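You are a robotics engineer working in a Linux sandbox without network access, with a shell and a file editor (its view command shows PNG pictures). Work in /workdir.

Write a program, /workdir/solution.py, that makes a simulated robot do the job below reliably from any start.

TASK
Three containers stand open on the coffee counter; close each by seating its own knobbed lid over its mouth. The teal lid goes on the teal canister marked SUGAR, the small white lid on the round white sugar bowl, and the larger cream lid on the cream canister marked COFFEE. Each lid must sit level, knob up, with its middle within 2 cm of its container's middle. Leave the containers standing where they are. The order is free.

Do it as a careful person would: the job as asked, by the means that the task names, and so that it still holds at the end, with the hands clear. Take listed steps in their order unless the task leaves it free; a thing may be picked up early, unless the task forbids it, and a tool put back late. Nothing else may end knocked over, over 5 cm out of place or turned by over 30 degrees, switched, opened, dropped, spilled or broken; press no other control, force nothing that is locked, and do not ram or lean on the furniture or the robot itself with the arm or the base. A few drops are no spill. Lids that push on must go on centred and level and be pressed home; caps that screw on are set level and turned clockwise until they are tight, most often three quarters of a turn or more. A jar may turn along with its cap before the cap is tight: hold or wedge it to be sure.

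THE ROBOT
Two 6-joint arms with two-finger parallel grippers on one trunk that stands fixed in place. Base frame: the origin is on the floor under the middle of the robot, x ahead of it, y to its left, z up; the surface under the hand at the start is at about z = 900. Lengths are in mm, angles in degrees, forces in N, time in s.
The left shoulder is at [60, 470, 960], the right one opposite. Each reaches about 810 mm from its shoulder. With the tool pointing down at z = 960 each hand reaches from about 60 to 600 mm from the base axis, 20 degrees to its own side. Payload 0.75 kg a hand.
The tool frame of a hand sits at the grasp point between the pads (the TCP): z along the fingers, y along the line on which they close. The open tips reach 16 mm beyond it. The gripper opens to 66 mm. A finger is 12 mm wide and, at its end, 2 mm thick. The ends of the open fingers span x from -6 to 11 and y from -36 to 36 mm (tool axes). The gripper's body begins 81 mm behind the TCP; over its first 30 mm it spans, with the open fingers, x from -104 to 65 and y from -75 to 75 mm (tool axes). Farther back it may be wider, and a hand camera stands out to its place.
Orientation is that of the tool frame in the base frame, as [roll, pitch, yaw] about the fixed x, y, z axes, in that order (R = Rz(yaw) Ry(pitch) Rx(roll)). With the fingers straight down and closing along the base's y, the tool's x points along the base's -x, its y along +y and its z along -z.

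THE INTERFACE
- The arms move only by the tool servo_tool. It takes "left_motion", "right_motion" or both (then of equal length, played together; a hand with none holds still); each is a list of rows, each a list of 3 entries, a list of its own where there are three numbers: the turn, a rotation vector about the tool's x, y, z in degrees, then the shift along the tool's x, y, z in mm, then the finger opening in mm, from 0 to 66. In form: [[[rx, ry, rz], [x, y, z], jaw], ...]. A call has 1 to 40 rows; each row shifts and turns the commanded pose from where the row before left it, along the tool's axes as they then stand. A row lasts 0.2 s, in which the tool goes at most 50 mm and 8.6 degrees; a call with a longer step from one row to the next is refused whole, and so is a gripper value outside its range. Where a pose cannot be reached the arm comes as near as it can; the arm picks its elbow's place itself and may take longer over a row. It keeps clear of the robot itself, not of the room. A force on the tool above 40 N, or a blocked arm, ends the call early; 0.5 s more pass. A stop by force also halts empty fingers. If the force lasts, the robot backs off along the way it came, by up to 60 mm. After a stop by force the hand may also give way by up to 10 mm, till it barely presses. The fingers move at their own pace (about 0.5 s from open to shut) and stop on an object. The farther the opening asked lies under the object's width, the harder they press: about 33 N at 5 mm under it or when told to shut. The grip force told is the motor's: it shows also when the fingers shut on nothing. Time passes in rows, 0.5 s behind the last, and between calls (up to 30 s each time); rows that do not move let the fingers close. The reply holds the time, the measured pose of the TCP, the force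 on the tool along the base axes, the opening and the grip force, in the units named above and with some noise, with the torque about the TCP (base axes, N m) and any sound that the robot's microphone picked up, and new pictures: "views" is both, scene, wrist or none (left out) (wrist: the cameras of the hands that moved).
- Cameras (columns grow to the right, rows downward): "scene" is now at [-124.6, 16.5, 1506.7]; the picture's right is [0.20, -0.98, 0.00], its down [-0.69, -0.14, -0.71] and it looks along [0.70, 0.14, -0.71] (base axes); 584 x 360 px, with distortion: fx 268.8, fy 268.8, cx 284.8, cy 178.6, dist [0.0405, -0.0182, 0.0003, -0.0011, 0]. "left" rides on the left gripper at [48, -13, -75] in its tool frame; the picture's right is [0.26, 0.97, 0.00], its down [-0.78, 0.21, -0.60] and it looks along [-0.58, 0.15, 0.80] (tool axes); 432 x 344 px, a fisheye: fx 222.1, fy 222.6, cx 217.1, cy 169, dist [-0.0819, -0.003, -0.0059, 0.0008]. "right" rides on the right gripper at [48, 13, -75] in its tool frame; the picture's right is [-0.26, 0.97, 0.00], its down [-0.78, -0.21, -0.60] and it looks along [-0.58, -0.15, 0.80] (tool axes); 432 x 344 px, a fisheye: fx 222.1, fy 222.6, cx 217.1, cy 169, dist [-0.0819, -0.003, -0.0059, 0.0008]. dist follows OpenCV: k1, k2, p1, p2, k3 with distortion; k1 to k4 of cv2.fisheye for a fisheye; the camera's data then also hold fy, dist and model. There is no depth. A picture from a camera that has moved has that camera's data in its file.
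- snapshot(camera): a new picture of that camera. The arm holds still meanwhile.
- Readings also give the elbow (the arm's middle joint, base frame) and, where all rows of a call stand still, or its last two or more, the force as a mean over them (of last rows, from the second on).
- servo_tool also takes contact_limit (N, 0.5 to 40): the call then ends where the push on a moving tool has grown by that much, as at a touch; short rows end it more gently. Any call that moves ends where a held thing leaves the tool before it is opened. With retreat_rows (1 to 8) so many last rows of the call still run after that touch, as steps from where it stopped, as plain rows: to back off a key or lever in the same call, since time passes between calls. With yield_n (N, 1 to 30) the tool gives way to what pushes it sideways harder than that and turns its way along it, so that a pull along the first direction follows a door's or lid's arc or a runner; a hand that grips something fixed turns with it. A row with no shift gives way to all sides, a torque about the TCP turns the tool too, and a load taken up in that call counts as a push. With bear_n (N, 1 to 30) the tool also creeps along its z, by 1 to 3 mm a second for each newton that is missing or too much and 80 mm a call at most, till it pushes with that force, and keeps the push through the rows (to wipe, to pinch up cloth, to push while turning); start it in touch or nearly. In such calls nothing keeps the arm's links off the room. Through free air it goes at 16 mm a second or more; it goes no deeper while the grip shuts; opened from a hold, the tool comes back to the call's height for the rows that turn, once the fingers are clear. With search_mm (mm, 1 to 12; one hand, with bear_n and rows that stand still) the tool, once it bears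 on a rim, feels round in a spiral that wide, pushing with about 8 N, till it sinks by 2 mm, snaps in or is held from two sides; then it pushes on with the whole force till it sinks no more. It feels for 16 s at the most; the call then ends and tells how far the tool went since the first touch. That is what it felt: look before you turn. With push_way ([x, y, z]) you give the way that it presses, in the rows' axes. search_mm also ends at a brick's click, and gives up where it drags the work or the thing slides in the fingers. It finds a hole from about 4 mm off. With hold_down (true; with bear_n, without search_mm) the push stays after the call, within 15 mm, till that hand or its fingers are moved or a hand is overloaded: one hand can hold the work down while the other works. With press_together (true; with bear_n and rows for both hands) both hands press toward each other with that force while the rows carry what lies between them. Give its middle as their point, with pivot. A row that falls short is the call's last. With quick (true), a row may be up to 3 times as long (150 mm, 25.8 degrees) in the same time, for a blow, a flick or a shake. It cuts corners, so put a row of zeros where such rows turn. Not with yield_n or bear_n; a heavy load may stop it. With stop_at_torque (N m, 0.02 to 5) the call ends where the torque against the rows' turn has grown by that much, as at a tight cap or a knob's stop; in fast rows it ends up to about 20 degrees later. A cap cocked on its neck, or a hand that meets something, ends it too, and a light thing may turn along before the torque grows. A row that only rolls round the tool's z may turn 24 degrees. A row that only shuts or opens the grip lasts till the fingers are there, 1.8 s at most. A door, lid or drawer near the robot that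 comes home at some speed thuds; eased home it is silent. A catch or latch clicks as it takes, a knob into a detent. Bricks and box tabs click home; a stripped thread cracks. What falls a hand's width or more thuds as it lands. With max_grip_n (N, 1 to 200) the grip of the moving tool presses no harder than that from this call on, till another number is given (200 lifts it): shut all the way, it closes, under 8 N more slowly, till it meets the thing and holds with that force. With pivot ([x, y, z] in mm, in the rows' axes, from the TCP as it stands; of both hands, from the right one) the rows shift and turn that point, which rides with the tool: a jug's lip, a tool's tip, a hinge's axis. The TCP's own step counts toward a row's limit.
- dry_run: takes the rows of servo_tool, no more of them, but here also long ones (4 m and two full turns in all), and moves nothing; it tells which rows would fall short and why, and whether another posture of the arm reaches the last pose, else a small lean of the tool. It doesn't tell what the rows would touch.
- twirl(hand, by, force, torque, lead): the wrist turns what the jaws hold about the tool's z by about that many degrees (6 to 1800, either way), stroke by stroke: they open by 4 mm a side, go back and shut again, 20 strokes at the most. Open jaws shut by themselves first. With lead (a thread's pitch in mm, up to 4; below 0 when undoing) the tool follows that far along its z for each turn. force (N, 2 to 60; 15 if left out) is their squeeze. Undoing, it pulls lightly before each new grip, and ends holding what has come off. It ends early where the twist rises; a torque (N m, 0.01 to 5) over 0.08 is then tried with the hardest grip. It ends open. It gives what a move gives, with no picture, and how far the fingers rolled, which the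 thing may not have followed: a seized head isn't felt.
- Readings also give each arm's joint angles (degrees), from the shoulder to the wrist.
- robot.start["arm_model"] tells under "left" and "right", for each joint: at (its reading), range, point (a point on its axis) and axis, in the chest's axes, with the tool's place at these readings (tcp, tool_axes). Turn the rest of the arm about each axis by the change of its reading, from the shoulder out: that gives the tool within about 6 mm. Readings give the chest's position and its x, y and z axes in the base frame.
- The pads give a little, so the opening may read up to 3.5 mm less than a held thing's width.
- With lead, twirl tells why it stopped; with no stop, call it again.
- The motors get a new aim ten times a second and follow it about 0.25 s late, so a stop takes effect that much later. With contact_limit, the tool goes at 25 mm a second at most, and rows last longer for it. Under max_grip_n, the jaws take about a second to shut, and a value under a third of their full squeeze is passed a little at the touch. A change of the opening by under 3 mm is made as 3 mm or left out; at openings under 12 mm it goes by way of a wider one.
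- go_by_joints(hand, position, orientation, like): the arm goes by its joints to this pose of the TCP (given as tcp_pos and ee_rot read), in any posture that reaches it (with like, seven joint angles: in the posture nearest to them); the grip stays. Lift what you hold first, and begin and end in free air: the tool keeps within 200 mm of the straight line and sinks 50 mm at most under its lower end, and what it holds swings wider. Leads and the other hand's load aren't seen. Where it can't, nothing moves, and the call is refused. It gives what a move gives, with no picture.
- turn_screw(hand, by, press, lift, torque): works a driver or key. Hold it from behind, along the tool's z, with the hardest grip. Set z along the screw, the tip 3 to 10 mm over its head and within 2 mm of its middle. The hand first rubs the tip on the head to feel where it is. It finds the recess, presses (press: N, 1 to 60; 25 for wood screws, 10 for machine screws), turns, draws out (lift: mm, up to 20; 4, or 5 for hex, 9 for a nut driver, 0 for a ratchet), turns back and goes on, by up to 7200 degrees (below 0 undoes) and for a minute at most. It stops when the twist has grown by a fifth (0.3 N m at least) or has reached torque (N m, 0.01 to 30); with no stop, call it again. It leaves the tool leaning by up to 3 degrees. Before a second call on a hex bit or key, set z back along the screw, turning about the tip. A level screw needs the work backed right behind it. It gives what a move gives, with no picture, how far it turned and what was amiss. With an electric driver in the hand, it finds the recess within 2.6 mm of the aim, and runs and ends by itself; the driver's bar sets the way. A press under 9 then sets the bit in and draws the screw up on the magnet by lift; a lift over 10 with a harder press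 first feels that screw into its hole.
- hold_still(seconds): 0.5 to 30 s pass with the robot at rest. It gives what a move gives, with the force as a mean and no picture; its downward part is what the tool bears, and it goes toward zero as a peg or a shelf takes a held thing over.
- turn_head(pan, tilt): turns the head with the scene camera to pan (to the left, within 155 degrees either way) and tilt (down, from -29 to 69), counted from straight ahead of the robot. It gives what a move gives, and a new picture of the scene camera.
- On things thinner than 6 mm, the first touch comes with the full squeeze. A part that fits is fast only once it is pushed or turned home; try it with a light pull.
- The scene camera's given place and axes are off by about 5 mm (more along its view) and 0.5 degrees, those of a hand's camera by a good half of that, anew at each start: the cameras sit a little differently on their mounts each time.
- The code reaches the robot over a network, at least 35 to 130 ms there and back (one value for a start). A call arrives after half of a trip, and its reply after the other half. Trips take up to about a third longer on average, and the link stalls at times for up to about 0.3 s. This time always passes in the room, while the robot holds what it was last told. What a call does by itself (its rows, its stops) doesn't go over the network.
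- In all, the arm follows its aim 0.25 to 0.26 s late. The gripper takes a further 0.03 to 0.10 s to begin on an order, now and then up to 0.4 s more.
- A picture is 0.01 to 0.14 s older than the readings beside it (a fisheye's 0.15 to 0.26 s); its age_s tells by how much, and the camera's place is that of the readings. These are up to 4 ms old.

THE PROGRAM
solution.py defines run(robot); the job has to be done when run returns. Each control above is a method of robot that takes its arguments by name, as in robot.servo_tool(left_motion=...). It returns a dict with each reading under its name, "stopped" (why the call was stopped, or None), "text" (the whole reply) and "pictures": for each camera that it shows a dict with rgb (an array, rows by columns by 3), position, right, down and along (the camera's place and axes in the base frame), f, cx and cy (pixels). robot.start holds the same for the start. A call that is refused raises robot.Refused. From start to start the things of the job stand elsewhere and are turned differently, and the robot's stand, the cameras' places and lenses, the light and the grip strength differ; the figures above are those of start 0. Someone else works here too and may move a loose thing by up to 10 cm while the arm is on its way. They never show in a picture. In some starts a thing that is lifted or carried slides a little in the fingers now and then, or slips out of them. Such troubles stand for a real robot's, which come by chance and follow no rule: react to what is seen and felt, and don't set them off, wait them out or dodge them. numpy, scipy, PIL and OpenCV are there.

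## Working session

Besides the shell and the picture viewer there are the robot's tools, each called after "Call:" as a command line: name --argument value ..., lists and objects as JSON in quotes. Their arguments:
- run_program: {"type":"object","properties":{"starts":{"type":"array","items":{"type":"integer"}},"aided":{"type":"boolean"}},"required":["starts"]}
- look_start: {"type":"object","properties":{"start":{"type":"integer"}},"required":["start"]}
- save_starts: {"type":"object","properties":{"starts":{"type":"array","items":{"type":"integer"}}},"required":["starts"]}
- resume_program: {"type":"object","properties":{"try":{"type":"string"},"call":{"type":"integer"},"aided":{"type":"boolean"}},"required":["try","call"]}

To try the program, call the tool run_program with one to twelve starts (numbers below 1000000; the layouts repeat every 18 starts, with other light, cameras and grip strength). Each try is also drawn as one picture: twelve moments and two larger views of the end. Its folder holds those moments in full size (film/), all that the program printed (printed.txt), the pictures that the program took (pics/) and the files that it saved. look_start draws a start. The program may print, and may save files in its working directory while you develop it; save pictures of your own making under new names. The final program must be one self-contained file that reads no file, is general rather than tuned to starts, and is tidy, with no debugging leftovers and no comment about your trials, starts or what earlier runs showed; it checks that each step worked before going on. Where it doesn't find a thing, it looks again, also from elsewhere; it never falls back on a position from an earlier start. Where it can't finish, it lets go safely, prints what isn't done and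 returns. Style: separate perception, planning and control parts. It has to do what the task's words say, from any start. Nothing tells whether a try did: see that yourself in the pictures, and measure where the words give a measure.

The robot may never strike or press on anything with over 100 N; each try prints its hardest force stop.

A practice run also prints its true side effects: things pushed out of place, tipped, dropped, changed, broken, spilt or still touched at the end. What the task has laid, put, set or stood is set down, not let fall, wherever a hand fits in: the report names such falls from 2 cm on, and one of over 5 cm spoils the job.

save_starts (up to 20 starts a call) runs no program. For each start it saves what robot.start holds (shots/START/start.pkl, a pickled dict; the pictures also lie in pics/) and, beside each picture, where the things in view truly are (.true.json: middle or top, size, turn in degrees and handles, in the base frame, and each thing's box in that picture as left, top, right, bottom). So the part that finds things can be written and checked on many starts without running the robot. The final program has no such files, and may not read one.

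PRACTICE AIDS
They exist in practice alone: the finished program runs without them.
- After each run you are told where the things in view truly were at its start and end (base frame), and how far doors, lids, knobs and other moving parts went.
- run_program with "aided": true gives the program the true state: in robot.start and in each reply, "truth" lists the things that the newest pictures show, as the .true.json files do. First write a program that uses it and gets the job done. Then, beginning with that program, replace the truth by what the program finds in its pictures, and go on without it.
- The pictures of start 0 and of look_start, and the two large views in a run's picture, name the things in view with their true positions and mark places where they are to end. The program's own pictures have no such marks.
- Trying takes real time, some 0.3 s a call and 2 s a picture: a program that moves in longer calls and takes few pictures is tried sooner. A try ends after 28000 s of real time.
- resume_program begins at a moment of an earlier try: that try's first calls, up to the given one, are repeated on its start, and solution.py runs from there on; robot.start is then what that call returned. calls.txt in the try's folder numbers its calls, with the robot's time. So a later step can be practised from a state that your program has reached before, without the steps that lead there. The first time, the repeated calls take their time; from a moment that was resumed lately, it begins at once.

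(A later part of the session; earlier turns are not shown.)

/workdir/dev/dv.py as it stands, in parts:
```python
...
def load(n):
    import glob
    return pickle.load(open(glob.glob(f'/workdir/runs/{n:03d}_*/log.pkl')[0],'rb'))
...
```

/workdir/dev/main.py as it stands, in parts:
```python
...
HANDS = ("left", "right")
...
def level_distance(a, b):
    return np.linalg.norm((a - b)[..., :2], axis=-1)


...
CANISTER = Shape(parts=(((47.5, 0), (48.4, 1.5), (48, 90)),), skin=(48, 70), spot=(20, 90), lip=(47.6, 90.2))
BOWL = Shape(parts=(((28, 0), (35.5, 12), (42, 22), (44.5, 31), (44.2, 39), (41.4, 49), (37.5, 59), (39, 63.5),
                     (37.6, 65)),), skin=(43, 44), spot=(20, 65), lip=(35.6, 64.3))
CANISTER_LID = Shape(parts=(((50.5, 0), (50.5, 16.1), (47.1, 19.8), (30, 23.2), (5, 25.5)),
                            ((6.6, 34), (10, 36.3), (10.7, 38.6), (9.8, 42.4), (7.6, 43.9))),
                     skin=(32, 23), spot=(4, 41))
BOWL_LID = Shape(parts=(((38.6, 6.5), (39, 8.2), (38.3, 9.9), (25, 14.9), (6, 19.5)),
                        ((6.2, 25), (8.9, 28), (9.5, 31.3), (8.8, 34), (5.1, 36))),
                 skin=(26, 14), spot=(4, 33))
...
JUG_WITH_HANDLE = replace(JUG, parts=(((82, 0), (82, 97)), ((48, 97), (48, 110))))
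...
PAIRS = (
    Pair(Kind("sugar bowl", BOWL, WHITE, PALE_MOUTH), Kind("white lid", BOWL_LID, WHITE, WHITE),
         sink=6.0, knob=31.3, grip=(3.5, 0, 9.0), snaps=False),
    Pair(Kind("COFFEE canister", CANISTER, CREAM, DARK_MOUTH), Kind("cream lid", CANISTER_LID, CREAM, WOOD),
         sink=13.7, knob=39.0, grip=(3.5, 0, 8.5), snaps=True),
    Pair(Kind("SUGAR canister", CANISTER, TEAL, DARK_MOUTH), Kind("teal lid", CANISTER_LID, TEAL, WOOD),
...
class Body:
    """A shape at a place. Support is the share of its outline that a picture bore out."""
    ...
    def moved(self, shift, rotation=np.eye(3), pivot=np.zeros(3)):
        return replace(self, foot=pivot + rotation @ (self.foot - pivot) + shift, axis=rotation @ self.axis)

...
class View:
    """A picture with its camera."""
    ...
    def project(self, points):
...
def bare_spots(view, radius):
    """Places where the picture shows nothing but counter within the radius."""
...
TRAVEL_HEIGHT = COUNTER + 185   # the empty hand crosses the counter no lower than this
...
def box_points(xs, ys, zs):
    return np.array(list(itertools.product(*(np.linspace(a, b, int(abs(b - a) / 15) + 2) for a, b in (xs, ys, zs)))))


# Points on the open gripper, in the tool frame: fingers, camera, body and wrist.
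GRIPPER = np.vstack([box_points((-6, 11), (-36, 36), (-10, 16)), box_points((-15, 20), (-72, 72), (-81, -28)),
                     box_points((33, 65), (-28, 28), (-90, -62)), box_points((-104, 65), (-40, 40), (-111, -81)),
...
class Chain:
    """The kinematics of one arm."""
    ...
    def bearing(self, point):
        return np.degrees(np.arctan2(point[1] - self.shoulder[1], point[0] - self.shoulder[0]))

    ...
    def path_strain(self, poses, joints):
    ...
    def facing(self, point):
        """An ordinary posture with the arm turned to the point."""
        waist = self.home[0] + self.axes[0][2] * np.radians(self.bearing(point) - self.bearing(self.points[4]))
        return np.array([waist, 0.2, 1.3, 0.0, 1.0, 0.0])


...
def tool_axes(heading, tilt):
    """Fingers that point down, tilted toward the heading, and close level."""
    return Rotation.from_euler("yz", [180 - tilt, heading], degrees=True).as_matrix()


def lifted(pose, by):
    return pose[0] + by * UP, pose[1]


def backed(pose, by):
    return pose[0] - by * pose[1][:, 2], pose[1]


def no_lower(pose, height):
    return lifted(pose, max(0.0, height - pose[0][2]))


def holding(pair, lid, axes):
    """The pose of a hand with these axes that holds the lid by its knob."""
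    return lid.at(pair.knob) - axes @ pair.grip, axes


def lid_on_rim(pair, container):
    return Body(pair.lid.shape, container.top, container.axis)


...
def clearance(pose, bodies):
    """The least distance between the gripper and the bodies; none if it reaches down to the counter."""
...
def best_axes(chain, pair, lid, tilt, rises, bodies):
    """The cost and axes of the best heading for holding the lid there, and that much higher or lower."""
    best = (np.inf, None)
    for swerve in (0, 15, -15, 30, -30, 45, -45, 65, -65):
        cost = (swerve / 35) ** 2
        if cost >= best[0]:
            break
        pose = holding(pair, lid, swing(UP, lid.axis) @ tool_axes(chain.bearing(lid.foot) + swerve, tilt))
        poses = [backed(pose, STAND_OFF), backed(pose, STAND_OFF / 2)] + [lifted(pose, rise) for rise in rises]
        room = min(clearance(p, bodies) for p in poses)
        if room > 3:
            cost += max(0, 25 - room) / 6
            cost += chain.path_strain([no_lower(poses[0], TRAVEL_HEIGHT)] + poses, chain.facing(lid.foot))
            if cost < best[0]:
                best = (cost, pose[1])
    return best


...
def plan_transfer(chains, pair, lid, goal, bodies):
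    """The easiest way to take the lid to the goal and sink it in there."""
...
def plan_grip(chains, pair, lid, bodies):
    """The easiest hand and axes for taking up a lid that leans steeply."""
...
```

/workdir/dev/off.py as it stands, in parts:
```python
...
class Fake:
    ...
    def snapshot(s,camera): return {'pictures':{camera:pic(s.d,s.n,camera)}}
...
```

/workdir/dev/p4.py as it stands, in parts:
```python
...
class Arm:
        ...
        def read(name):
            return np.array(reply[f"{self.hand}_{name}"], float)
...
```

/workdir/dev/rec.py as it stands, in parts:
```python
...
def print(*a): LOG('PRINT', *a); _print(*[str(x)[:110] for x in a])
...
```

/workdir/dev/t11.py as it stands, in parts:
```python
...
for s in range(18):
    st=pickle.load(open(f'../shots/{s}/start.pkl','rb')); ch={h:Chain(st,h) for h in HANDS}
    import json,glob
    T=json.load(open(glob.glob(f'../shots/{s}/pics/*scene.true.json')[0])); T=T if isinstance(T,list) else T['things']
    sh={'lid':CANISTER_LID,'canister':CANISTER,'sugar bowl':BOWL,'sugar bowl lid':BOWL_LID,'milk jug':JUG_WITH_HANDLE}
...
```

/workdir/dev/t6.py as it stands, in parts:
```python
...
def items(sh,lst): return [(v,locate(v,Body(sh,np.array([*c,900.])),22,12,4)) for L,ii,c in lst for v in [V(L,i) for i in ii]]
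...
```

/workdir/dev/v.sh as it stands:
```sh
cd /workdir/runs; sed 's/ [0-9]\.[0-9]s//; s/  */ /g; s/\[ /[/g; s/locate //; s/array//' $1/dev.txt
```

```bash
cd /workdir/dev; cat > w.sh <<'EOF'
cd /workdir/dev; sh v.sh $1 | grep -E " plan | look | grip |PRINT|STOP|NONE| rest |Error|heard|reach" | cut -c1-${2:-95} | sed 's/TEXT heard: //; s/^ //' | tr '\n' '|'; echo
EOF
for s in 2030 4 9; do sh w.sh 032_start$s 80; echo; done; sh v.sh 032_start2030 | tail -32 | cut -c1-170
```

```text
27 PRINT sugar bowl: INJECTED lean [481. -48. 932.] [-0.7 -0.3 0.6]|30 look right [462. -61. 900.] 0 20|34 look left [548. -20. 900.] 0 35|38 plan white lid ('right', 60, 11.2, [-30, -15]) t 90.60|103 TEXT right hand out of reach, approached as far as the arm can: row 1 (row 1|103 PRINT COFFEE canister: the right hand fell short|106 look right [426. -268. 900.] 0 20|110 look right [503. -192. 900.] 0 20|114 plan cream lid ('right', 30, 0.0, [0, 0]) t 229.10|154 snap|190 PRINT SUGAR canister: INJECTED lean [353. 129. 941.] [-0.4 0.7 0.6]|193 look left [362. 154. 900.] 0 20|197 look left [393. 58. 900.] 0 20|201 plan teal lid ('left', 30, 0.0, [0, 0]) t 383.00|243 snap|

9 white lid NONE [252.7 -46.8 896.9] true [296.0, -125.0, 918.0] 0|9 PRINT sugar bowl: the white lid is not where it was|12 look right [289. -122. 900.] 0 20|16 look left [480. -40. 900.] 0 35|20 plan white lid ('right', 30, 1.1, [-30, 0]) t 56.40|84 PRINT COFFEE canister: INJECTED lean [332. -217. 941.] [-0.7 -0.5 0.6]|87 look right [323. -230. 900.] 0 20|89 cream lid NONE [331.4 -226.8 898.6] true [324.0, -216.0, 954.0] 55|93 look right [329. -202. 937.] 55 5|97 grip right [322. -201. 939.] 54 20 [160. 73. -165.]|111 rest [280. -120. 900.]|133 look right [284. -120. 900.] 0 20|137 look right [402. -167. 900.] 0 20|141 plan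 cream lid ('right', 36, 0.3, [-15, 0]) t 288.40|179 snap|213 STOP stopped in row 1 (left hand): the force on the tool passed its limit at|213 PRINT SUGAR canister: stopped in row 1 (left hand): the force on the tool pa|216 look left [311. 76. 900.] 0 20|220 look left [412. 116. 900.] 0 20|224 plan teal lid ('left', 30, 0.7, [30, 0]) t 442.10|248 STOP stopped in row 9 (left hand): the held thing left the tool; the command|251 PRINT SUGAR canister: stopped in row 9 (left hand): the held thing left the |254 look left [313. 79. 900.] 0 20|258 look left [413. 116. 900.] 0 20|262 plan teal lid ('left', 30, 0.8, [30, 0]) t 515.20|299 snap|

23 PRINT sugar bowl: INJECTED lean [446. -79. 932.] [-0.7 -0.3 0.6]|26 look right [448. -108. 900.] 0 20|30 look left [510. -51. 900.] 0 35|34 PRINT sugar bowl: no hand can take the white lid to its place|35 look right [448. -108. 900.] 0 20|39 look right [511. -51. 900.] 0 35|43 PRINT sugar bowl: no hand can take the white lid to its place|44 look right [448. -108. 900.] 0 20|48 look left [511. -51. 900.] 0 35|52 PRINT sugar bowl: no hand can take the white lid to its place|53 look right [448. -108. 900.] 0 20|57 look left [511. -51. 900.] 0 35|61 PRINT sugar bowl: no hand can take the white lid to its place|80 PRINT COFFEE canister: INJECTED lean [521. -270. 941.] [0.3 -0.8 0.6]|83 look right [542. -285. 900.] 0 20|87 look right [495. -192. 900.] 0 20|91 plan cream lid ('right', 36, 2.4, [45, 0]) t 222.70|129 snap|166 PRINT SUGAR canister: INJECTED lean [349. 75. 941.] [-0.3 0.8 0.6]|169 look left [378. 104. 900.] 0 20|171 teal lid NONE [380.4 96.6 900.5] true [350.0, 85.0, 955.0] 59|175 look left [372. 75. 939.] 59 20|179 grip left [365. 66. 940.] 59 20 [-156. 78. 133.]|202 look left [379. 104. 900.] 0 20|204 teal lid NONE [381.2 96.2 900.5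] true [351.0, 84.0, 955.0] 59|208 look left [372. 74. 940.] 59 20|212 grip left [367. 65. 940.] 59 20 [-125. 69. 171.]|236 look left [379. 102. 900.] 0 20|238 teal lid NONE [381.7 94.9 900.5] true [352.0, 83.0, 955.0] 59|242 look left [373. 73. 940.] 59 5|246 grip left [367. 66. 937.] 59 20 [-164. 78. 126.]|270 look left [362. 109. 900.] 0 20|274 look right [375. -9. 900.] 0 20|278 plan teal lid ('left', 30, 0.0, [0, 0]) t 600.20|316 snap|326 look right [449. -108. 900.] 0 20|330 look right [510. -51. 900.] 0 35|334 PRINT sugar bowl: no hand can take the white lid to its place|335 look right [449. -108. 900.] 0 20|339 look left [510. -51. 900.] 0 35|343 PRINT sugar bowl: no hand can take the white lid to its place|344 look right [449. -108. 900.] 0 20|348 look left [510. -51. 900.] 0 35|352 PRINT sugar bowl: no hand can take the white lid to its place|353 look right [449. -107. 900.] 0 20|357 look right [510. -51. 900.] 0 35|361 PRINT sugar bowl: no hand can take the white lid to its place|362 look right [449. -108. 900.] 0 20|366 look left [511. -51. 900.] 0 35|370 PRINT sugar bowl: no hand can take the white lid to its place|371 PRINT Not done: the sugar bowl is not closed with the white lid.|

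228 moved False 43 [-0.9 -1.5 0. ] 0.86
229 teal lid [404.3 50.6 1008.1] d [0. 0. 0.] ax [-4.2 -1.9] 0.90 true [401.0, 53.0, 1033.0] 4 | knob [5.1 0.6 7.2] gap 19.5
230 settle [0.3 -0.3 2.4] [1.7 -1.1 7.8] [-9. 10. -5.] 1049.60
231 settle [1.7 -0.9 2.7] [-0.8 0.6 2.5] [3. -3. 8.] 1047.70
232 settle [0.6 1.9 -3.9] [-1.5 -1.4 6.3] [4. -5. 7.] 1040.50
233 teal lid [402.9 50.3 992.6] d [0. -0. -0.] ax [-0.4 -0.6] 0.89 true [401.0, 53.0, 1018.0] 0 | knob [5. 0.6 7.2] gap 19.5
234 settle [-0.4 0.8 1.1] [-1. -2. 5.4] [-5. 7. -1.] 1039.60
235 settle [0.7 -0.4 -0.2] [-1.7 -1.6 5.6] [4. -4. 7.] 1038.10
236 settle [0.3 -0.3 0. ] [-1.9 -1.3 5.6] [5. -5. 7.] 1037.30
237 lower [-0.3 0.1 -2.4] [-1.5 -1.4 8. ] [7. -7. 8.] 1031.90
238 lower [-0.6 -0.8 2.2] [-0.8 -0.6 5.8] [5. -5. 8.] 1031.10
239 lower [-0.4 -0.9 2.2] [0.5 0.9 3.6] [0. -1. 3.] 1030.30
240 lower [-0.2 -0.2 -0.4] [0.7 1.2 4. ] [3. -4. 8.] 1026.90
241 lower [-0.2 0.4 -2.3] [1. 0.8 6.3] [4. -5. 6.] 1021.60
242 lower [-0.2 0.4 3. ] [1.4 0.3 0.8] [3. -4. 8.] 1021.60
243 TEXT heard: snap
243 lower [0.8 -0.7 1.9] [0.7 1. -1. ] [5. -8. 12.] 1020.50
244 teal lid [403.7 47.6 972.6] d [-0.1 0.3 -0. ] ax [-0.7 -0.4] 0.86 true [402.0, 50.0, 998.0] 0 | knob [4.9 0.6 7.3] gap 19.2
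244 gap is_sunk -0.31 0.21 [0.8 -0.7 -0.5]
245 press [0.8 -1.2 3.2] [-0.3 2.1 -4.1] [7. -10. 16.] 1020.10
246 press [1. -1.4 3.5] [-1.3 3.5 -7.6] [6. -7. 15.] 1020.10
247 press [1. -1.3 3.5] [-2.3 4.9 -11. ] [5. -8. 15.] 1020.10
248 press [0.3 -0.4 3.8] [-2.6 5.4 -14.7] [5. -6. 15.] 1020.40
249 press [0.2 -0.3 3.2] [-2.9 5.8 -17.9] [12. -14. 21.] 1020.10
249 gap is_sunk -0.55 0.27 [1.1 -1.3 -0.8]
252 move let_go [1. 0.3 -5. ] [404. 46. 1040.]
253 move inspect [0.8 -0.1 -3.1] [402. 49. 1057.]
254 teal lid [406.9 49.6 973.9] d [4.1 1.3 0.8] ax [-0.9 -0.4] 0.96 true [405.0, 52.0, 999.0] 0
254 gap inspect 0.95 0.26 [4.1 1.3 0.8]
255 move travel [3.2 1.6 -2.2] [293. 472. 1128.]
257 found SUGAR c* [397. 60.] 0.78; sugar b* [547. -18.] 0.74; COFFEE * [501. -191.] 0.70
257 found milk ju [559. 251.] 0.74
```

```bash
cd /workdir/dev; cat > sn2.py <<'EOF'
import glob,re,collections
C=collections.Counter()
for f in sorted(glob.glob('../runs/0[1-9]*/dev.txt')):
    L=open(f).read().split('\n'); s='-'; zs=''
    for i,l in enumerate(L):
        if ' plan ' in l: s='-'
        if 'heard' in l: s=l.split('heard: ')[1]
        if 'gap is_sunk' in l and 'true' in L[i-1]: zs=re.search(r'true \[.*, (\d+)\.0\]',L[i-1]).group(1)+s
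        if 'gap inspect' in l and 'white' not in L[i-1]:
            m=re.search(r'true \[.*, (\d+)\.0\] (\d+)',L[i-1])
            if m:
                C[(s,m.group(1),m.group(2))]+=1
                if m.group(1)=='999' or s!='snap': print(f.split('/')[2],l.split()[0],'before press',zs,'after',s,m.groups())
print(C)
EOF
python3 sn2.py; python3 - <<'EOF'
import pickle
L=pickle.load(open('/workdir/runs/032_start2030/log.pkl','rb'))
print([t for t in L[254][1]['truth'] if t['name'] in('lid','canister')][:2])
for i in range(243,254): print(i,L[i][1].get('left_tcp_pos'),L[i][1].get('left_force'),L[i][1].get('left_finger_gap'),L[i][1].get('heard'))
EOF
```

```text
012_start12 140 before press 998snap after snap ('999', '0')
013_start8 155 before press 1000snap after pop ('999', '0')
024_start0 171 before press 998- after - ('997', '0')
024_start0 339 before press 998- after - ('998', '0')
024_start1021 122 before press 998- after - ('998', '0')
024_start1021 150 before press 998- after - ('998', '0')
024_start1021 222 before press 1000- after - ('998', '0')
024_start16 123 before press 998- after - ('998', '0')
024_start16 255 before press 998- after - ('997', '0')
024_start16 280 before press 999- after - ('997', '0')
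032_start2030 254 before press 998snap after snap ('999', '0')
Counter({('snap', '998', '0'): 64, ('snap', '997', '0'): 17, ('-', '998', '0'): 5, ('-', '997', '0'): 3, ('snap', '999', '0'): 2, ('pop', '999', '0'): 1})
[{'name': 'lid', 'centre': [405.0, 52.0, 999.0], 'size': [101.0, 101.0, 44.0], 'yaw': -102.0, 'tilt': 0, 'foot_top_z': [977.0, 1021.0], 'handles': [[405.0, 52.0, 1017.0]]}, {'name': 'canister', 'centre': [405.0, 52.0, 945.0], 'size': [96.0, 96.0, 90.0], 'yaw': -172.0, 'tilt': 0, 'foot_top_z': [900.0, 990.0]}]
243 [403.5, 46.7, 1020.5] [5.3, -7.7, 12.3] 19.2 snap
244 None None None None
245 [404.4, 45.7, 1020.1] [6.8, -10.2, 16.5] 19.2 None
246 [404.6, 45.5, 1020.1] [5.6, -7.1, 14.8] 19.2 None
247 [404.6, 45.6, 1020.1] [4.9, -8.1, 14.7] 19.2 None
248 [403.9, 46.5, 1020.4] [5.3, -6.2, 14.8] 19.2 None
249 [403.8, 46.6, 1020.1] [12.2, -13.7, 21.0] 19.2 None
250 [403.8, 46.5, 1020.1] [10.0, -9.6, 14.2] 19.2 None
251 [402.9, 45.6, 1020.3] [-1.5, 0.7, -0.1] 29.1 None
252 [403.9, 45.9, 1040.3] [0.1, 0.6, -9.5] 29.4 None
253 [402.2, 48.9, 1056.8] [-0.4, 1.8, -9.1] 65.9 None
```

```bash
cd /workdir/dev; cat probe.py; sh v.sh 012_start12 | sed -n '/^12[5-9] /p;/^13[0-9] /p;/^140 /p' | cut -c1-140 | tail -14
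```

```text
def run(robot):
    r = robot.start
    print({k[6:] or k: r.get(k) for k in ("t", "right_tcp_pos", "right_ee_rot", "right_force", "right_torque", "right_finger_gap", "right_joint angles", "heard")})
    for t in robot.snapshot(camera="scene").get("truth", []):
        if t["name"] in ("lid", "canister", "sugar bowl", "sugar bowl lid"): print(t["name"], t["centre"], t.get("tilt"), t.get("foot_top_z"), end='; ')
128 settle [0. -0.1 -1.4] [0.7 0.1 7.3] [4. -4. 6.] 1033.10
129 lower [-0.1 0.6 -0.9] [0.8 -0.4 8.2] [5. -6. 6.] 1029.20
130 lower [0.5 0.9 2. ] [0.3 -1.3 6.3] [2. -1. 5.] 1028.20
131 lower [-0.3 -0.1 -0.9] [0.6 -1.2 7.2] [2. -3. 6.] 1024.30
132 lower [0.3 0.2 -1.8] [0.3 -1.3 9. ] [5. -6. 6.] 1019.50
133 lower [0.5 -0.2 1.9] [-0.1 -1.2 5.3] [-1. 3. 4.] 1018.40
134 TEXT heard: snap
134 lower [0.3 -0.5 0.2] [-0.5 -0.5 4.6] [6. -5. 10.] 1015.60
135 teal lid [464.7 66.7 967.7] d [0.2 -0.3 -0.1] ax [2. -2.7] 0.85 true [460.0, 59.0, 998.0] 1 | knob [2.3 0.8 9. ] gap 19.9
135 gap is_sunk 0.22 0.30 [1.5 -1.2 -0.2]
136 TEXT heard: pop
138 TEXT heard: snap
140 teal lid [465. 68.1 967.9] d [1.7 0.2 0.1] ax [2.1 -2.4] 0.94 true [462.0, 60.0, 999.0] 0
140 gap inspect 0.57 0.51 [1.7 0.2 0.1]
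```

```bash
cd /workdir/dev; cat > ../solution.py <<'EOF'
import numpy as np
from scipy.spatial.transform import Rotation
def run(robot):
    def tr(): return [(t['centre'], t['foot_top_z']) for t in robot.snapshot(camera="left")["truth"] if t["name"] in ("lid", "canister") and t['centre'][1] > 0]
    print(robot.start['left_tcp_pos'], robot.start['left_finger_gap'], tr())
    R = Rotation.from_euler('xyz', robot.start['left_ee_rot'], degrees=True).as_matrix()
    r = robot.servo_tool(left_motion=[[[0,0,0],[0,0,0],0]]*2); print(r.get('heard'), tr())
    for i in range(4):
        r = robot.servo_tool(left_motion=[[[0,0,0],(R.T @ [0,0,2.]).tolist(),0]]*4); print(r.get('heard'), r['left_force'][2], tr())
EOF
```

```text
(no output)
```

Call:
resume_program --try "032_start2030" --call 251 --aided true

```text
start 2030: the program ran to its end; ended at 462 s after 11 calls; force stops 0; side effects: canister/cap is still touched; picture: runs/033_start2030/film.png
truly, at the start (base frame, mm): lid middle [370.0, 200.0, 922.0], turned -90.0 degrees; canister middle [401.0, 51.0, 945.0], turned -172.0 degrees; sugar bowl lid middle [327.0, -67.0, 918.0], turned -155.0 degrees; sugar bowl middle [555.0, -27.0, 932.0], turned -142.0 degrees; lid middle [370.0, -300.0, 922.0], turned -90.0 degrees; canister middle [509.0, -201.0, 945.0], turned -149.0 degrees; milk jug middle [565.0, 237.0, 955.0], turned -118.0 degrees; bar cloth middle [618.0, -353.0, 901.0], its own corners [[539.0, -268.0, 901.0], [534.0, -427.0, 901.0], [693.0, -434.0, 903.0], [698.0, -275.0, 901.0]], 100% lying open
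truly, at the end (base frame, mm): lid middle [400.0, 53.0, 1017.0], turned -103.0 degrees; canister middle [399.0, 54.0, 945.0], turned -172.0 degrees; sugar bowl lid middle [556.0, -26.0, 976.0], turned -89.0 degrees; sugar bowl middle [556.0, -27.0, 932.0], turned -143.0 degrees; lid middle [512.0, -200.0, 998.0], turned -92.0 degrees; canister middle [512.0, -200.0, 945.0], turned -148.0 degrees; milk jug middle [565.0, 237.0, 955.0], turned -118.0 degrees; steam wand middle [707.0, 254.0, 1097.0], turned to -0.0 degrees (shut 0.0, open 45.0); top coffee cabinet drawer middle [505.0, 300.0, 771.0], slid to 0.0 (shut 0.0, open 475.0); blue latte cup middle [576.0, 384.0, 932.0], turned 110.0 degrees; two-cup button middle [699.0, 274.0, 1180.0], slid to -0.0 (shut 0.0, open 2.0); one-cup button middle [699.0, 305.0, 1180.0], slid to -0.0 (shut 0.0, open 2.0); bar cloth middle [618.0, -353.0, 901.0], its own corners [[539.0, -268.0, 901.0], [534.0, -427.0, 901.0], [693.0, -434.0, 903.0], [698.0, -275.0, 901.0]], 100% lying open; portafilter middle [685.0, 336.0, 1104.0], turned -104.0 degrees; steam dial middle [768.0, 224.0, 1185.0], turned to 0.0 degrees (shut 0.0, open 60.0); program button middle [699.0, 336.0, 1180.0], slid to -0.0 (shut 0.0, open 2.0)
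truly, parts that move: grind button slides from 0 (shut) to 2 (open) mm: -0 at the start, -0 to -0 on the way, -0 at the end; dose dial turns from 0 (shut) to 60 (open) degrees: 60 at the start, 60 to 60 on the way, 60 at the end; power button slides from 0 (shut) to 2 (open) mm: -0 at the start, -0 to -0 on the way, -0 at the end; program button slides from 0 (shut) to 2 (open) mm: -0 at the start, -0 to -0 on the way, -0 at the end; one-cup button slides from 0 (shut) to 2 (open) mm: -0 at the start, -0 to -0 on the way, -0 at the end; top coffee cabinet drawer slides from 0 (shut) to 475 (open) mm: 0 at the start, 0 to 0 on the way, 0 at the end; steam wand turns from 0 (shut) to 45 (open) degrees: -0 at the start, -0 to -0 on the way, -0 at the end; two-cup button slides from 0 (shut) to 2 (open) mm: -0 at the start, -0 to -0 on the way, -0 at the end
[402.9, 45.6, 1020.4] 29.1 [([405.0, 52.0, 998.0], [976.0, 1020.0]), ([405.0, 52.0, 945.0], [900.0, 990.0])]
pop [([402.0, 50.0, 998.0], [976.0, 1020.0]), ([402.0, 49.0, 945.0], [900.0, 990.0])]
snap -0.3 [([400.0, 52.0, 997.0], [976.0, 1019.0]), ([400.0, 51.0, 945.0], [900.0, 990.0])]
pop -8.1 [([399.0, 53.0, 1003.0], [980.0, 1025.0]), ([399.0, 54.0, 945.0], [900.0, 990.0])]
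None -8.1 [([400.0, 53.0, 1009.0], [987.0, 1031.0]), ([399.0, 54.0, 945.0], [900.0, 990.0])]
None -8.0 [([400.0, 53.0, 1017.0], [995.0, 1039.0]), ([399.0, 54.0, 945.0], [900.0, 990.0])]
```

```bash
cd /workdir/dev; cat > ../solution.py <<'EOF'
import numpy as np
from scipy.spatial.transform import Rotation
def run(robot):
    def tr(): return [t['centre'] for t in robot.snapshot(camera="left")["truth"] if t["name"] in ("lid",) and t['centre'][1] > 0]
    r = robot.start; print(tr())
    R = Rotation.from_euler('xyz', r['left_ee_rot'], degrees=True).as_matrix()
    for i in range(7):
        e = np.array([405.5, 47.5, 1021.5]) - r['left_tcp_pos']
        r = robot.servo_tool(left_motion=[[[0,0,0],(R.T @ e * 0.25).tolist(),60]]*3)
    print(r['left_tcp_pos'], tr())
    r = robot.servo_tool(left_motion=[[[0,0,0],[0,0,0],0]]*2); print(r.get('heard'), tr())
    for i in range(3):
        r = robot.servo_tool(left_motion=[[[0,0,0],(R.T @ [0,0,2.]).tolist(),0]]*4); print(r.get('heard'), r['left_force'][2], tr())
EOF
```

```text
(no output)
```

Call:
resume_program --try "032_start2030" --call 254 --aided true

```text
start 2030: the program ran to its end; ended at 473 s after 17 calls; force stops 0; side effects: canister/cap is still touched; picture: runs/034_start2030/film.png
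truly, at the start (base frame, mm): lid middle [370.0, 200.0, 922.0], turned -90.0 degrees; canister middle [401.0, 51.0, 945.0], turned -172.0 degrees; sugar bowl lid middle [327.0, -67.0, 918.0], turned -155.0 degrees; sugar bowl middle [555.0, -27.0, 932.0], turned -142.0 degrees; lid middle [370.0, -300.0, 922.0], turned -90.0 degrees; canister middle [509.0, -201.0, 945.0], turned -149.0 degrees; milk jug middle [565.0, 237.0, 955.0], turned -118.0 degrees; bar cloth middle [618.0, -353.0, 901.0], its own corners [[539.0, -268.0, 901.0], [534.0, -427.0, 901.0], [693.0, -434.0, 903.0], [698.0, -275.0, 901.0]], 100% lying open
truly, at the end (base frame, mm): lid middle [403.0, 55.0, 1013.0], turned -102.0 degrees; canister middle [404.0, 55.0, 945.0], turned -171.0 degrees; sugar bowl lid middle [556.0, -26.0, 976.0], turned -89.0 degrees; sugar bowl middle [556.0, -27.0, 932.0], turned -143.0 degrees; lid middle [512.0, -200.0, 998.0], turned -92.0 degrees; canister middle [512.0, -200.0, 945.0], turned -148.0 degrees; milk jug middle [565.0, 237.0, 955.0], turned -118.0 degrees; steam wand middle [707.0, 254.0, 1097.0], turned to -0.0 degrees (shut 0.0, open 45.0); top coffee cabinet drawer middle [505.0, 300.0, 771.0], slid to 0.0 (shut 0.0, open 475.0); blue latte cup middle [576.0, 384.0, 932.0], turned 110.0 degrees; two-cup button middle [699.0, 274.0, 1180.0], slid to -0.0 (shut 0.0, open 2.0); one-cup button middle [699.0, 305.0, 1180.0], slid to -0.0 (shut 0.0, open 2.0); bar cloth middle [618.0, -353.0, 901.0], its own corners [[539.0, -268.0, 901.0], [534.0, -427.0, 901.0], [693.0, -434.0, 903.0], [698.0, -275.0, 901.0]], 100% lying open; portafilter middle [685.0, 336.0, 1104.0], turned -104.0 degrees; steam dial middle [768.0, 224.0, 1185.0], turned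 to 0.0 degrees (shut 0.0, open 60.0); program button middle [699.0, 336.0, 1180.0], slid to -0.0 (shut 0.0, open 2.0)
truly, parts that move: top coffee cabinet drawer slides from 0 (shut) to 475 (open) mm: 0 at the start, 0 to 0 on the way, 0 at the end; steam wand turns from 0 (shut) to 45 (open) degrees: -0 at the start, -0 to -0 on the way, -0 at the end; two-cup button slides from 0 (shut) to 2 (open) mm: -0 at the start, -0 to -0 on the way, -0 at the end; one-cup button slides from 0 (shut) to 2 (open) mm: -0 at the start, -0 to -0 on the way, -0 at the end; steam dial turns from 0 (shut) to 60 (open) degrees: 0 at the start, 0 to 0 on the way, 0 at the end; program button slides from 0 (shut) to 2 (open) mm: -0 at the start, -0 to -0 on the way, -0 at the end
[[405.0, 52.0, 999.0]]
[406.3, 47.9, 1021.1] [[405.0, 52.0, 999.0]]
pop [[405.0, 54.0, 999.0]]
None -8.0 [[403.0, 55.0, 1001.0]]
None -8.6 [[403.0, 55.0, 1006.0]]
None -9.6 [[403.0, 55.0, 1013.0]]
```

```bash
cd /workdir/dev; sh v.sh 032_start9 | awk '$1>=179 && $1<=199' | cut -c1-150 | grep -v -E "lower"; sh v.sh 032_start4 | awk '$1>=207 && $1<=213' | cut -c1-150;  sh v.sh 032_start4 | awk '$1>=97 && $1<=130' | cut -c1-150 | grep -v -E "lower|settle"; for f in ../runs/0[1-3]*/dev.txt; do awk '/gap inspect/{a=1} / plan | look /{a=0} a&&/heard/{print FILENAME, $0}' $f; done | head
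```

```text
179 grip left [365. 66. 940.] 59 20 [-156. 78. 133.]
180 move travel [0.7 1.1 -1.7] [319. 178. 976.]
181 teal lid [340.4 56.7 928.7] d [-22.4 -2.5 -12.6] ax [-12.5 46.4] 0.87 true [350.0, 85.0, 955.0] 59
182 move pick [-0. 0.5 -0.2] [325. 96. 976.]
183 teal lid [342.3 58.1 932.5] d [5.3 1.7 6. ] ax [-12.7 46.2] 0.89 true [350.0, 85.0, 955.0] 59
184 settle [2. 1.5 -2. ] [2.3 -2.7 7. ] [-10. 8. 4.] 966.80
185 settle [1.3 0.4 0.5] [0.8 -3.2 6.5] [-7. 7. 6.] 966.00
186 teal lid [341.9 57.4 932.6] d [-0.2 -0.6 0.3] ax [-12.6 46.2] 0.78 true [350.0, 85.0, 955.0] 59
187 settle [-0.4 -1.2 0.7] [-0.7 -0.3 2.2] [-0. 1. 7.] 962.30
188 settle [0.5 -0.4 0.3] [-0.6 0.5 0.2] [3. -3. 6.] 960.50
189 settle [0.7 0.1 -0.2] [-1.4 0.4 0.4] [0. -2. 8.] 959.40
190 teal lid [341.4 57.2 932.8] d [-0.3 -0.4 0.1] ax [-12.6 46.3] 0.80 true [350.0, 85.0, 955.0] 59
192 teal lid [342.3 57. 932.6] d [-0.1 -0.5 -0.1] ax [-10.6 46.5] 0.89 true [352.0, 85.0, 955.0] 58 | knob [3.3 1. 9.7] gap 19.6
193 found SUGAR c [375. -3.] 0.92; sugar b [511. -51.] 0.85
199 move let_go [-0.8 0. -4. ] [331. 97. 979.]
207 settle [1.3 -2.3 7.2] [0. 3.5 -13.5] [-3. 7. 16.] 975.60
208 settle [1.6 -2.1 7.3] [-1.7 5.8 -20.6] [-1. -2. 21.] 975.60
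209 settle [1.4 -1. 7.3] [-3.3 7.9 -27.3] [-1. -2. 24.] 975.60
210 settle [1.5 -0.6 7.3] [-5.1 8.8 -34.3] [-1. 4. 27.] 975.60
211 settle [1.6 -0.5 7.3] [-6.9 9.7 -41.3] [-0. -3. 33.] 975.60
212 settle [2.2 -0.4 7.2] [-9.4 10.6 -48.1] [-1. -1. 37.] 975.50
213 STOP stopped in row 1 (left hand): the force on the tool passed its limit at 53 N (the readings are from after the stop); the commanded pose is no
213 PRINT SUGAR canister: stopped in row 1 (left hand): the force on the tool passed its limit at 53 N (the readings are from after the stop); the com
 97 grip right [322. -201. 939.] 54 20 [160. 73. -165.]
 98 move travel [0. 1. 1.9] [238. -274. 992.]
 99 cream lid [345.9 -212. 939.3] d [13.7 -12.2 0.6] ax [-37.4 -27.7] 0.86 true [324.0, -216.0, 954.0] 55
100 move pick [-0.6 1.2 0.3] [316. -237. 992.]
101 cream lid [347. -210. 943.9] d [-0.2 4.5 5.1] ax [-38.2 -27.7] 0.90 true [324.0, -216.0, 954.0] 55
104 cream lid [347.2 -210.6 943.6] d [0. -0.4 -0.2] ax [-38.2 -27.6] 0.91 true [324.0, -216.0, 954.0] 55
108 cream lid [347.8 -210.8 943.8] d [0.7 -0. 0.2] ax [-38.3 -27.6] 0.88 true [324.0, -216.0, 954.0] 55
110 cream lid [347.8 -210.9 943.8] d [0.5 -0.7 -0.1] ax [-38.5 -27.1] 0.90 true [324.0, -216.0, 954.0] 55 | knob [2.9 -0.6 9.3] gap 19.8
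111 found SUGAR c [404. 112.] 0.93; COFFEE [398. -169.] 0.78
111 rest [280. -120. 900.]
112 move bring [-0.2 0.9 -0.6] [315. -233. 1010.]
113 cream lid [314.4 -231.2 961.4] d [0.1 0.2 0.2] ax [0.2 -2.1] 0.86 true [316.0, -234.0, 984.0] 2 | knob [2.8 -0.4 9.1] gap 19.8
114 move bring [-0.9 -0.5 -0.3] [292. -125. 971.]
115 cream lid [291.9 -123.6 922.1] d [-0. 0. -0.] ax [0.8 -2. ] 0.79 true [294.0, -125.0, 946.0] 2 | knob [2.8 -0.4 9.1] gap 19.8
130 move let_go [0.4 -0.1 -2. ] [293. -124. 969.]
```

```bash
cd /workdir/dev; cat > t12.py <<'EOF'
from main import *
import pickle,glob
np.set_printoptions(precision=1,suppress=True,linewidth=200)
T=[]
for d,ns in (('032_start9',(168,193)),('032_start4',(86,111)),('032_start2030',(29,192))):
    L=pickle.load(open(f'../runs/{d}/log.pkl','rb'))
    for n in ns:
        while L[n][0]!='turn_head': n+=1
        p=L[n][1]['pictures']['scene']; v=View(p); im=cv2.resize(np.asarray(p['rgb'])[...,::-1].copy(),None,fx=1.5,fy=1.5)
        for r,c in ((51,(0,0,255)),(62,(0,255,0))):
            S=bare_spots(v,r)
            for q in v.project(S): cv2.circle(im,tuple((q*1.5).astype(int).tolist()),2,c,-1)
        T.append(im[130:400,130:780])
cv2.imwrite('mo.png',np.vstack([np.hstack(T[i:i+2]) for i in (0,2,4)]))
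EOF
python3 t12.py
```

```text
(no output)
```

View /workdir/dev/mo.png

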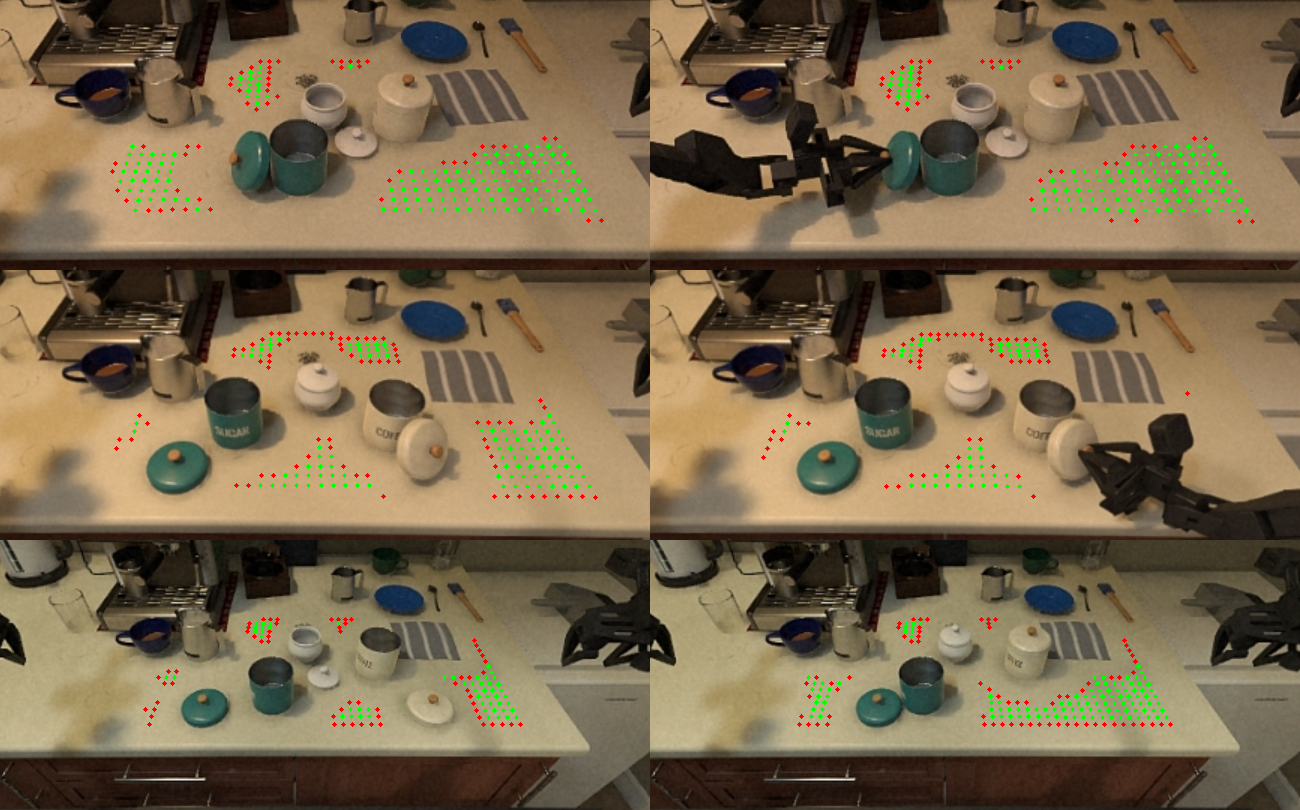

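```bash
cd /workdir/dev; cat > t13.py <<'EOF'
import main as M
from main import *
import pickle,json,glob,collections,sys
from multiprocessing import Pool
src=open('main.py').read()
def variant(subs):
    s=src
    for a,b in subs: assert a in s,a; s=s.replace(a,b)
    import types; m=types.ModuleType('m'); sys.modules['m']=m; exec(s,m.__dict__); return m
SW=('(0, 15, -15, 30, -30, 45, -45, 65, -65)','(0, 15, -15, 30, -30, 45, -45, 60, -60, 75, -75, 90, -90)')
JAW=('box_points((-6, 11), (-36, 36), (-10, 16)), box_points((-15, 20), (-72, 72), (-81, -28))','box_points((-6, 11), (-23, 23), (-10, 16)), box_points((-15, 20), (-60, 60), (-81, -28))')
V={'now':variant([]),'sw':variant([SW]),'jaw':variant([JAW]),'both':variant([SW,JAW])}
def job(s):
    rng=np.random.default_rng(s); C=collections.Counter()
    st=pickle.load(open(f'../shots/{s}/start.pkl','rb')); ch={h:Chain(st,h) for h in HANDS}
    T=json.load(open(glob.glob(f'../shots/{s}/pics/*scene.true.json')[0])); T=T if isinstance(T,list) else T['things']
    sh={'lid':CANISTER_LID,'canister':CANISTER,'sugar bowl':BOWL,'sugar bowl lid':BOWL_LID,'milk jug':JUG_WITH_HANDLE}
    B=[Body(sh[t['name']],np.r_[t['centre'][:2],900.]) for t in T if t['name'] in sh]
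    if len(B)<7: return C
    for pair,i in ((PAIRS[0],2),(PAIRS[1],4),(PAIRS[2],0)):
        lid,c=B[i],B[i+1]; ob=[b for b in B if b is not lid]; n=0
        while n<(12 if i==2 else 5):
            l=lid.moved(rng.uniform(0.2,1)*(c.foot-lid.foot)+np.r_[rng.normal(0,35,2),0])
            if any(level_distance(l.foot,b.foot)<l.shape.radius+min(b.shape.radius,50)-(10 if b.shape==BOWL else 0) for b in ob): continue
            n+=1; C[pair.lid.name,'n']+=1
            for k,m in V.items():
                try: m.plan_transfer(ch,pair,l,lid_on_rim(pair,c),ob)
                except m.Trouble:
                    C[pair.lid.name,k,'direct']+=1
                    try: m.plan_grip(ch,pair,l,ob)
                    except m.Trouble: C[pair.lid.name,k,'none']+=1
    return C
with Pool(8) as p: C=sum(p.map(job,range(18)),collections.Counter())
print(sorted(C.items()))
EOF
OMP_NUM_THREADS=1 python3 t13.py
```

```text
[(('cream lid', 'n'), 75), (('teal lid', 'n'), 75), (('white lid', 'both', 'direct'), 10), (('white lid', 'both', 'none'), 8), (('white lid', 'jaw', 'direct'), 9), (('white lid', 'jaw', 'none'), 7), (('white lid', 'n'), 180), (('white lid', 'now', 'direct'), 14), (('white lid', 'now', 'none'), 10), (('white lid', 'sw', 'direct'), 13), (('white lid', 'sw', 'none'), 10)]
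```

```bash
cd /workdir/dev; cat > t14.py <<'EOF'
from main import *
import pickle
np.set_printoptions(precision=0,suppress=True,linewidth=200)
st=pickle.load(open(f'../shots/9/start.pkl','rb')); ch={h:Chain(st,h) for h in HANDS}
b=lambda s,x,y:Body(s,np.array([x,y,900.]))
ob=[b(CANISTER,375,-3),b(BOWL,511,-51),b(CANISTER,495,-192),b(CANISTER_LID,330,-295),b(CANISTER_LID,330,205)]; l=b(BOWL_LID,448,-108); pair=PAIRS[0]
for h in HANDS:
  for tilt in (-10,0,10,20,30,42):
    o=[]
    for sw in range(-90,91,15):
        pose=holding(pair,l,tool_axes(ch[h].bearing(l.foot)+sw,tilt)); P=[backed(pose,85),backed(pose,42),pose,lifted(pose,72)]
        o.append(f"{min(clearance(p,ob) for p in P):3.0f}/{ch[h].path_strain([no_lower(P[0],TRAVEL_HEIGHT)]+P,ch[h].facing(l.foot)):<3.0f}")
    print(h[0],f'{tilt:3}',' '.join(o))
EOF
python3 t14.py
```

```text
l -10 -24/inf -28/inf -20/inf  -4/inf  -1/inf  -4/inf  -6/inf  -8/inf  -8/inf -13/inf -26/inf -25/inf -24/inf
l   0 -24/inf -25/inf -11/inf   7/inf  -5/inf  -5/inf  -5/inf  -5/inf  -5/inf  -5/inf -21/inf -26/inf -24/inf
l  10 -24/inf -21/inf  -5/inf   1/inf  -8/inf  -8/inf  -8/inf  -8/inf  -4/inf  -2/inf -15/inf -25/inf -24/inf
l  20 -24/inf -15/inf  -1/inf  -4/inf -13/inf -13/inf -13/inf  -9/inf  -6/inf   1/inf  -9/inf -22/inf -24/inf
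l  30 -22/inf -11/inf -11/inf -11/inf -20/inf -20/inf -19/inf -20/inf -20/inf  -7/inf  -8/inf -18/inf -24/inf
l  42 -30/inf -30/inf -30/inf -24/inf -25/inf -34/inf -33/6   -34/inf -26/inf -24/inf -22/inf -12/inf -24/inf
r -10  -8/inf  -8/inf  -8/inf -21/inf -28/inf -24/inf -23/inf -10/inf   4/inf  -8/inf  -8/inf  -8/inf  -8/inf
r   0  -5/inf  -5/inf  -5/inf -15/inf -26/inf -24/inf -26/inf -16/inf   2/inf  -4/inf  -5/inf  -5/inf  -5/inf
r  10  -8/inf  -6/inf  -2/inf  -9/6   -23/4   -24/3   -27/3   -22/3    -7/4    -7/6    -7/inf  -7/inf  -8/inf
r  20 -12/inf  -8/inf  -3/3    -2/0   -18/0   -24/0   -26/0   -26/0   -14/0   -21/0   -21/3   -21/inf -21/inf
r  30 -20/inf -20/6    -9/0    -8/0   -13/0   -24/0   -27/0   -31/0   -21/0   -26/0   -36/0   -36/6   -36/inf
r  42 -34/inf -34/3   -24/0   -24/0   -10/0   -21/0   -27/1   -36/0   -31/0   -32/0   -47/0   -45/3   -43/inf
```

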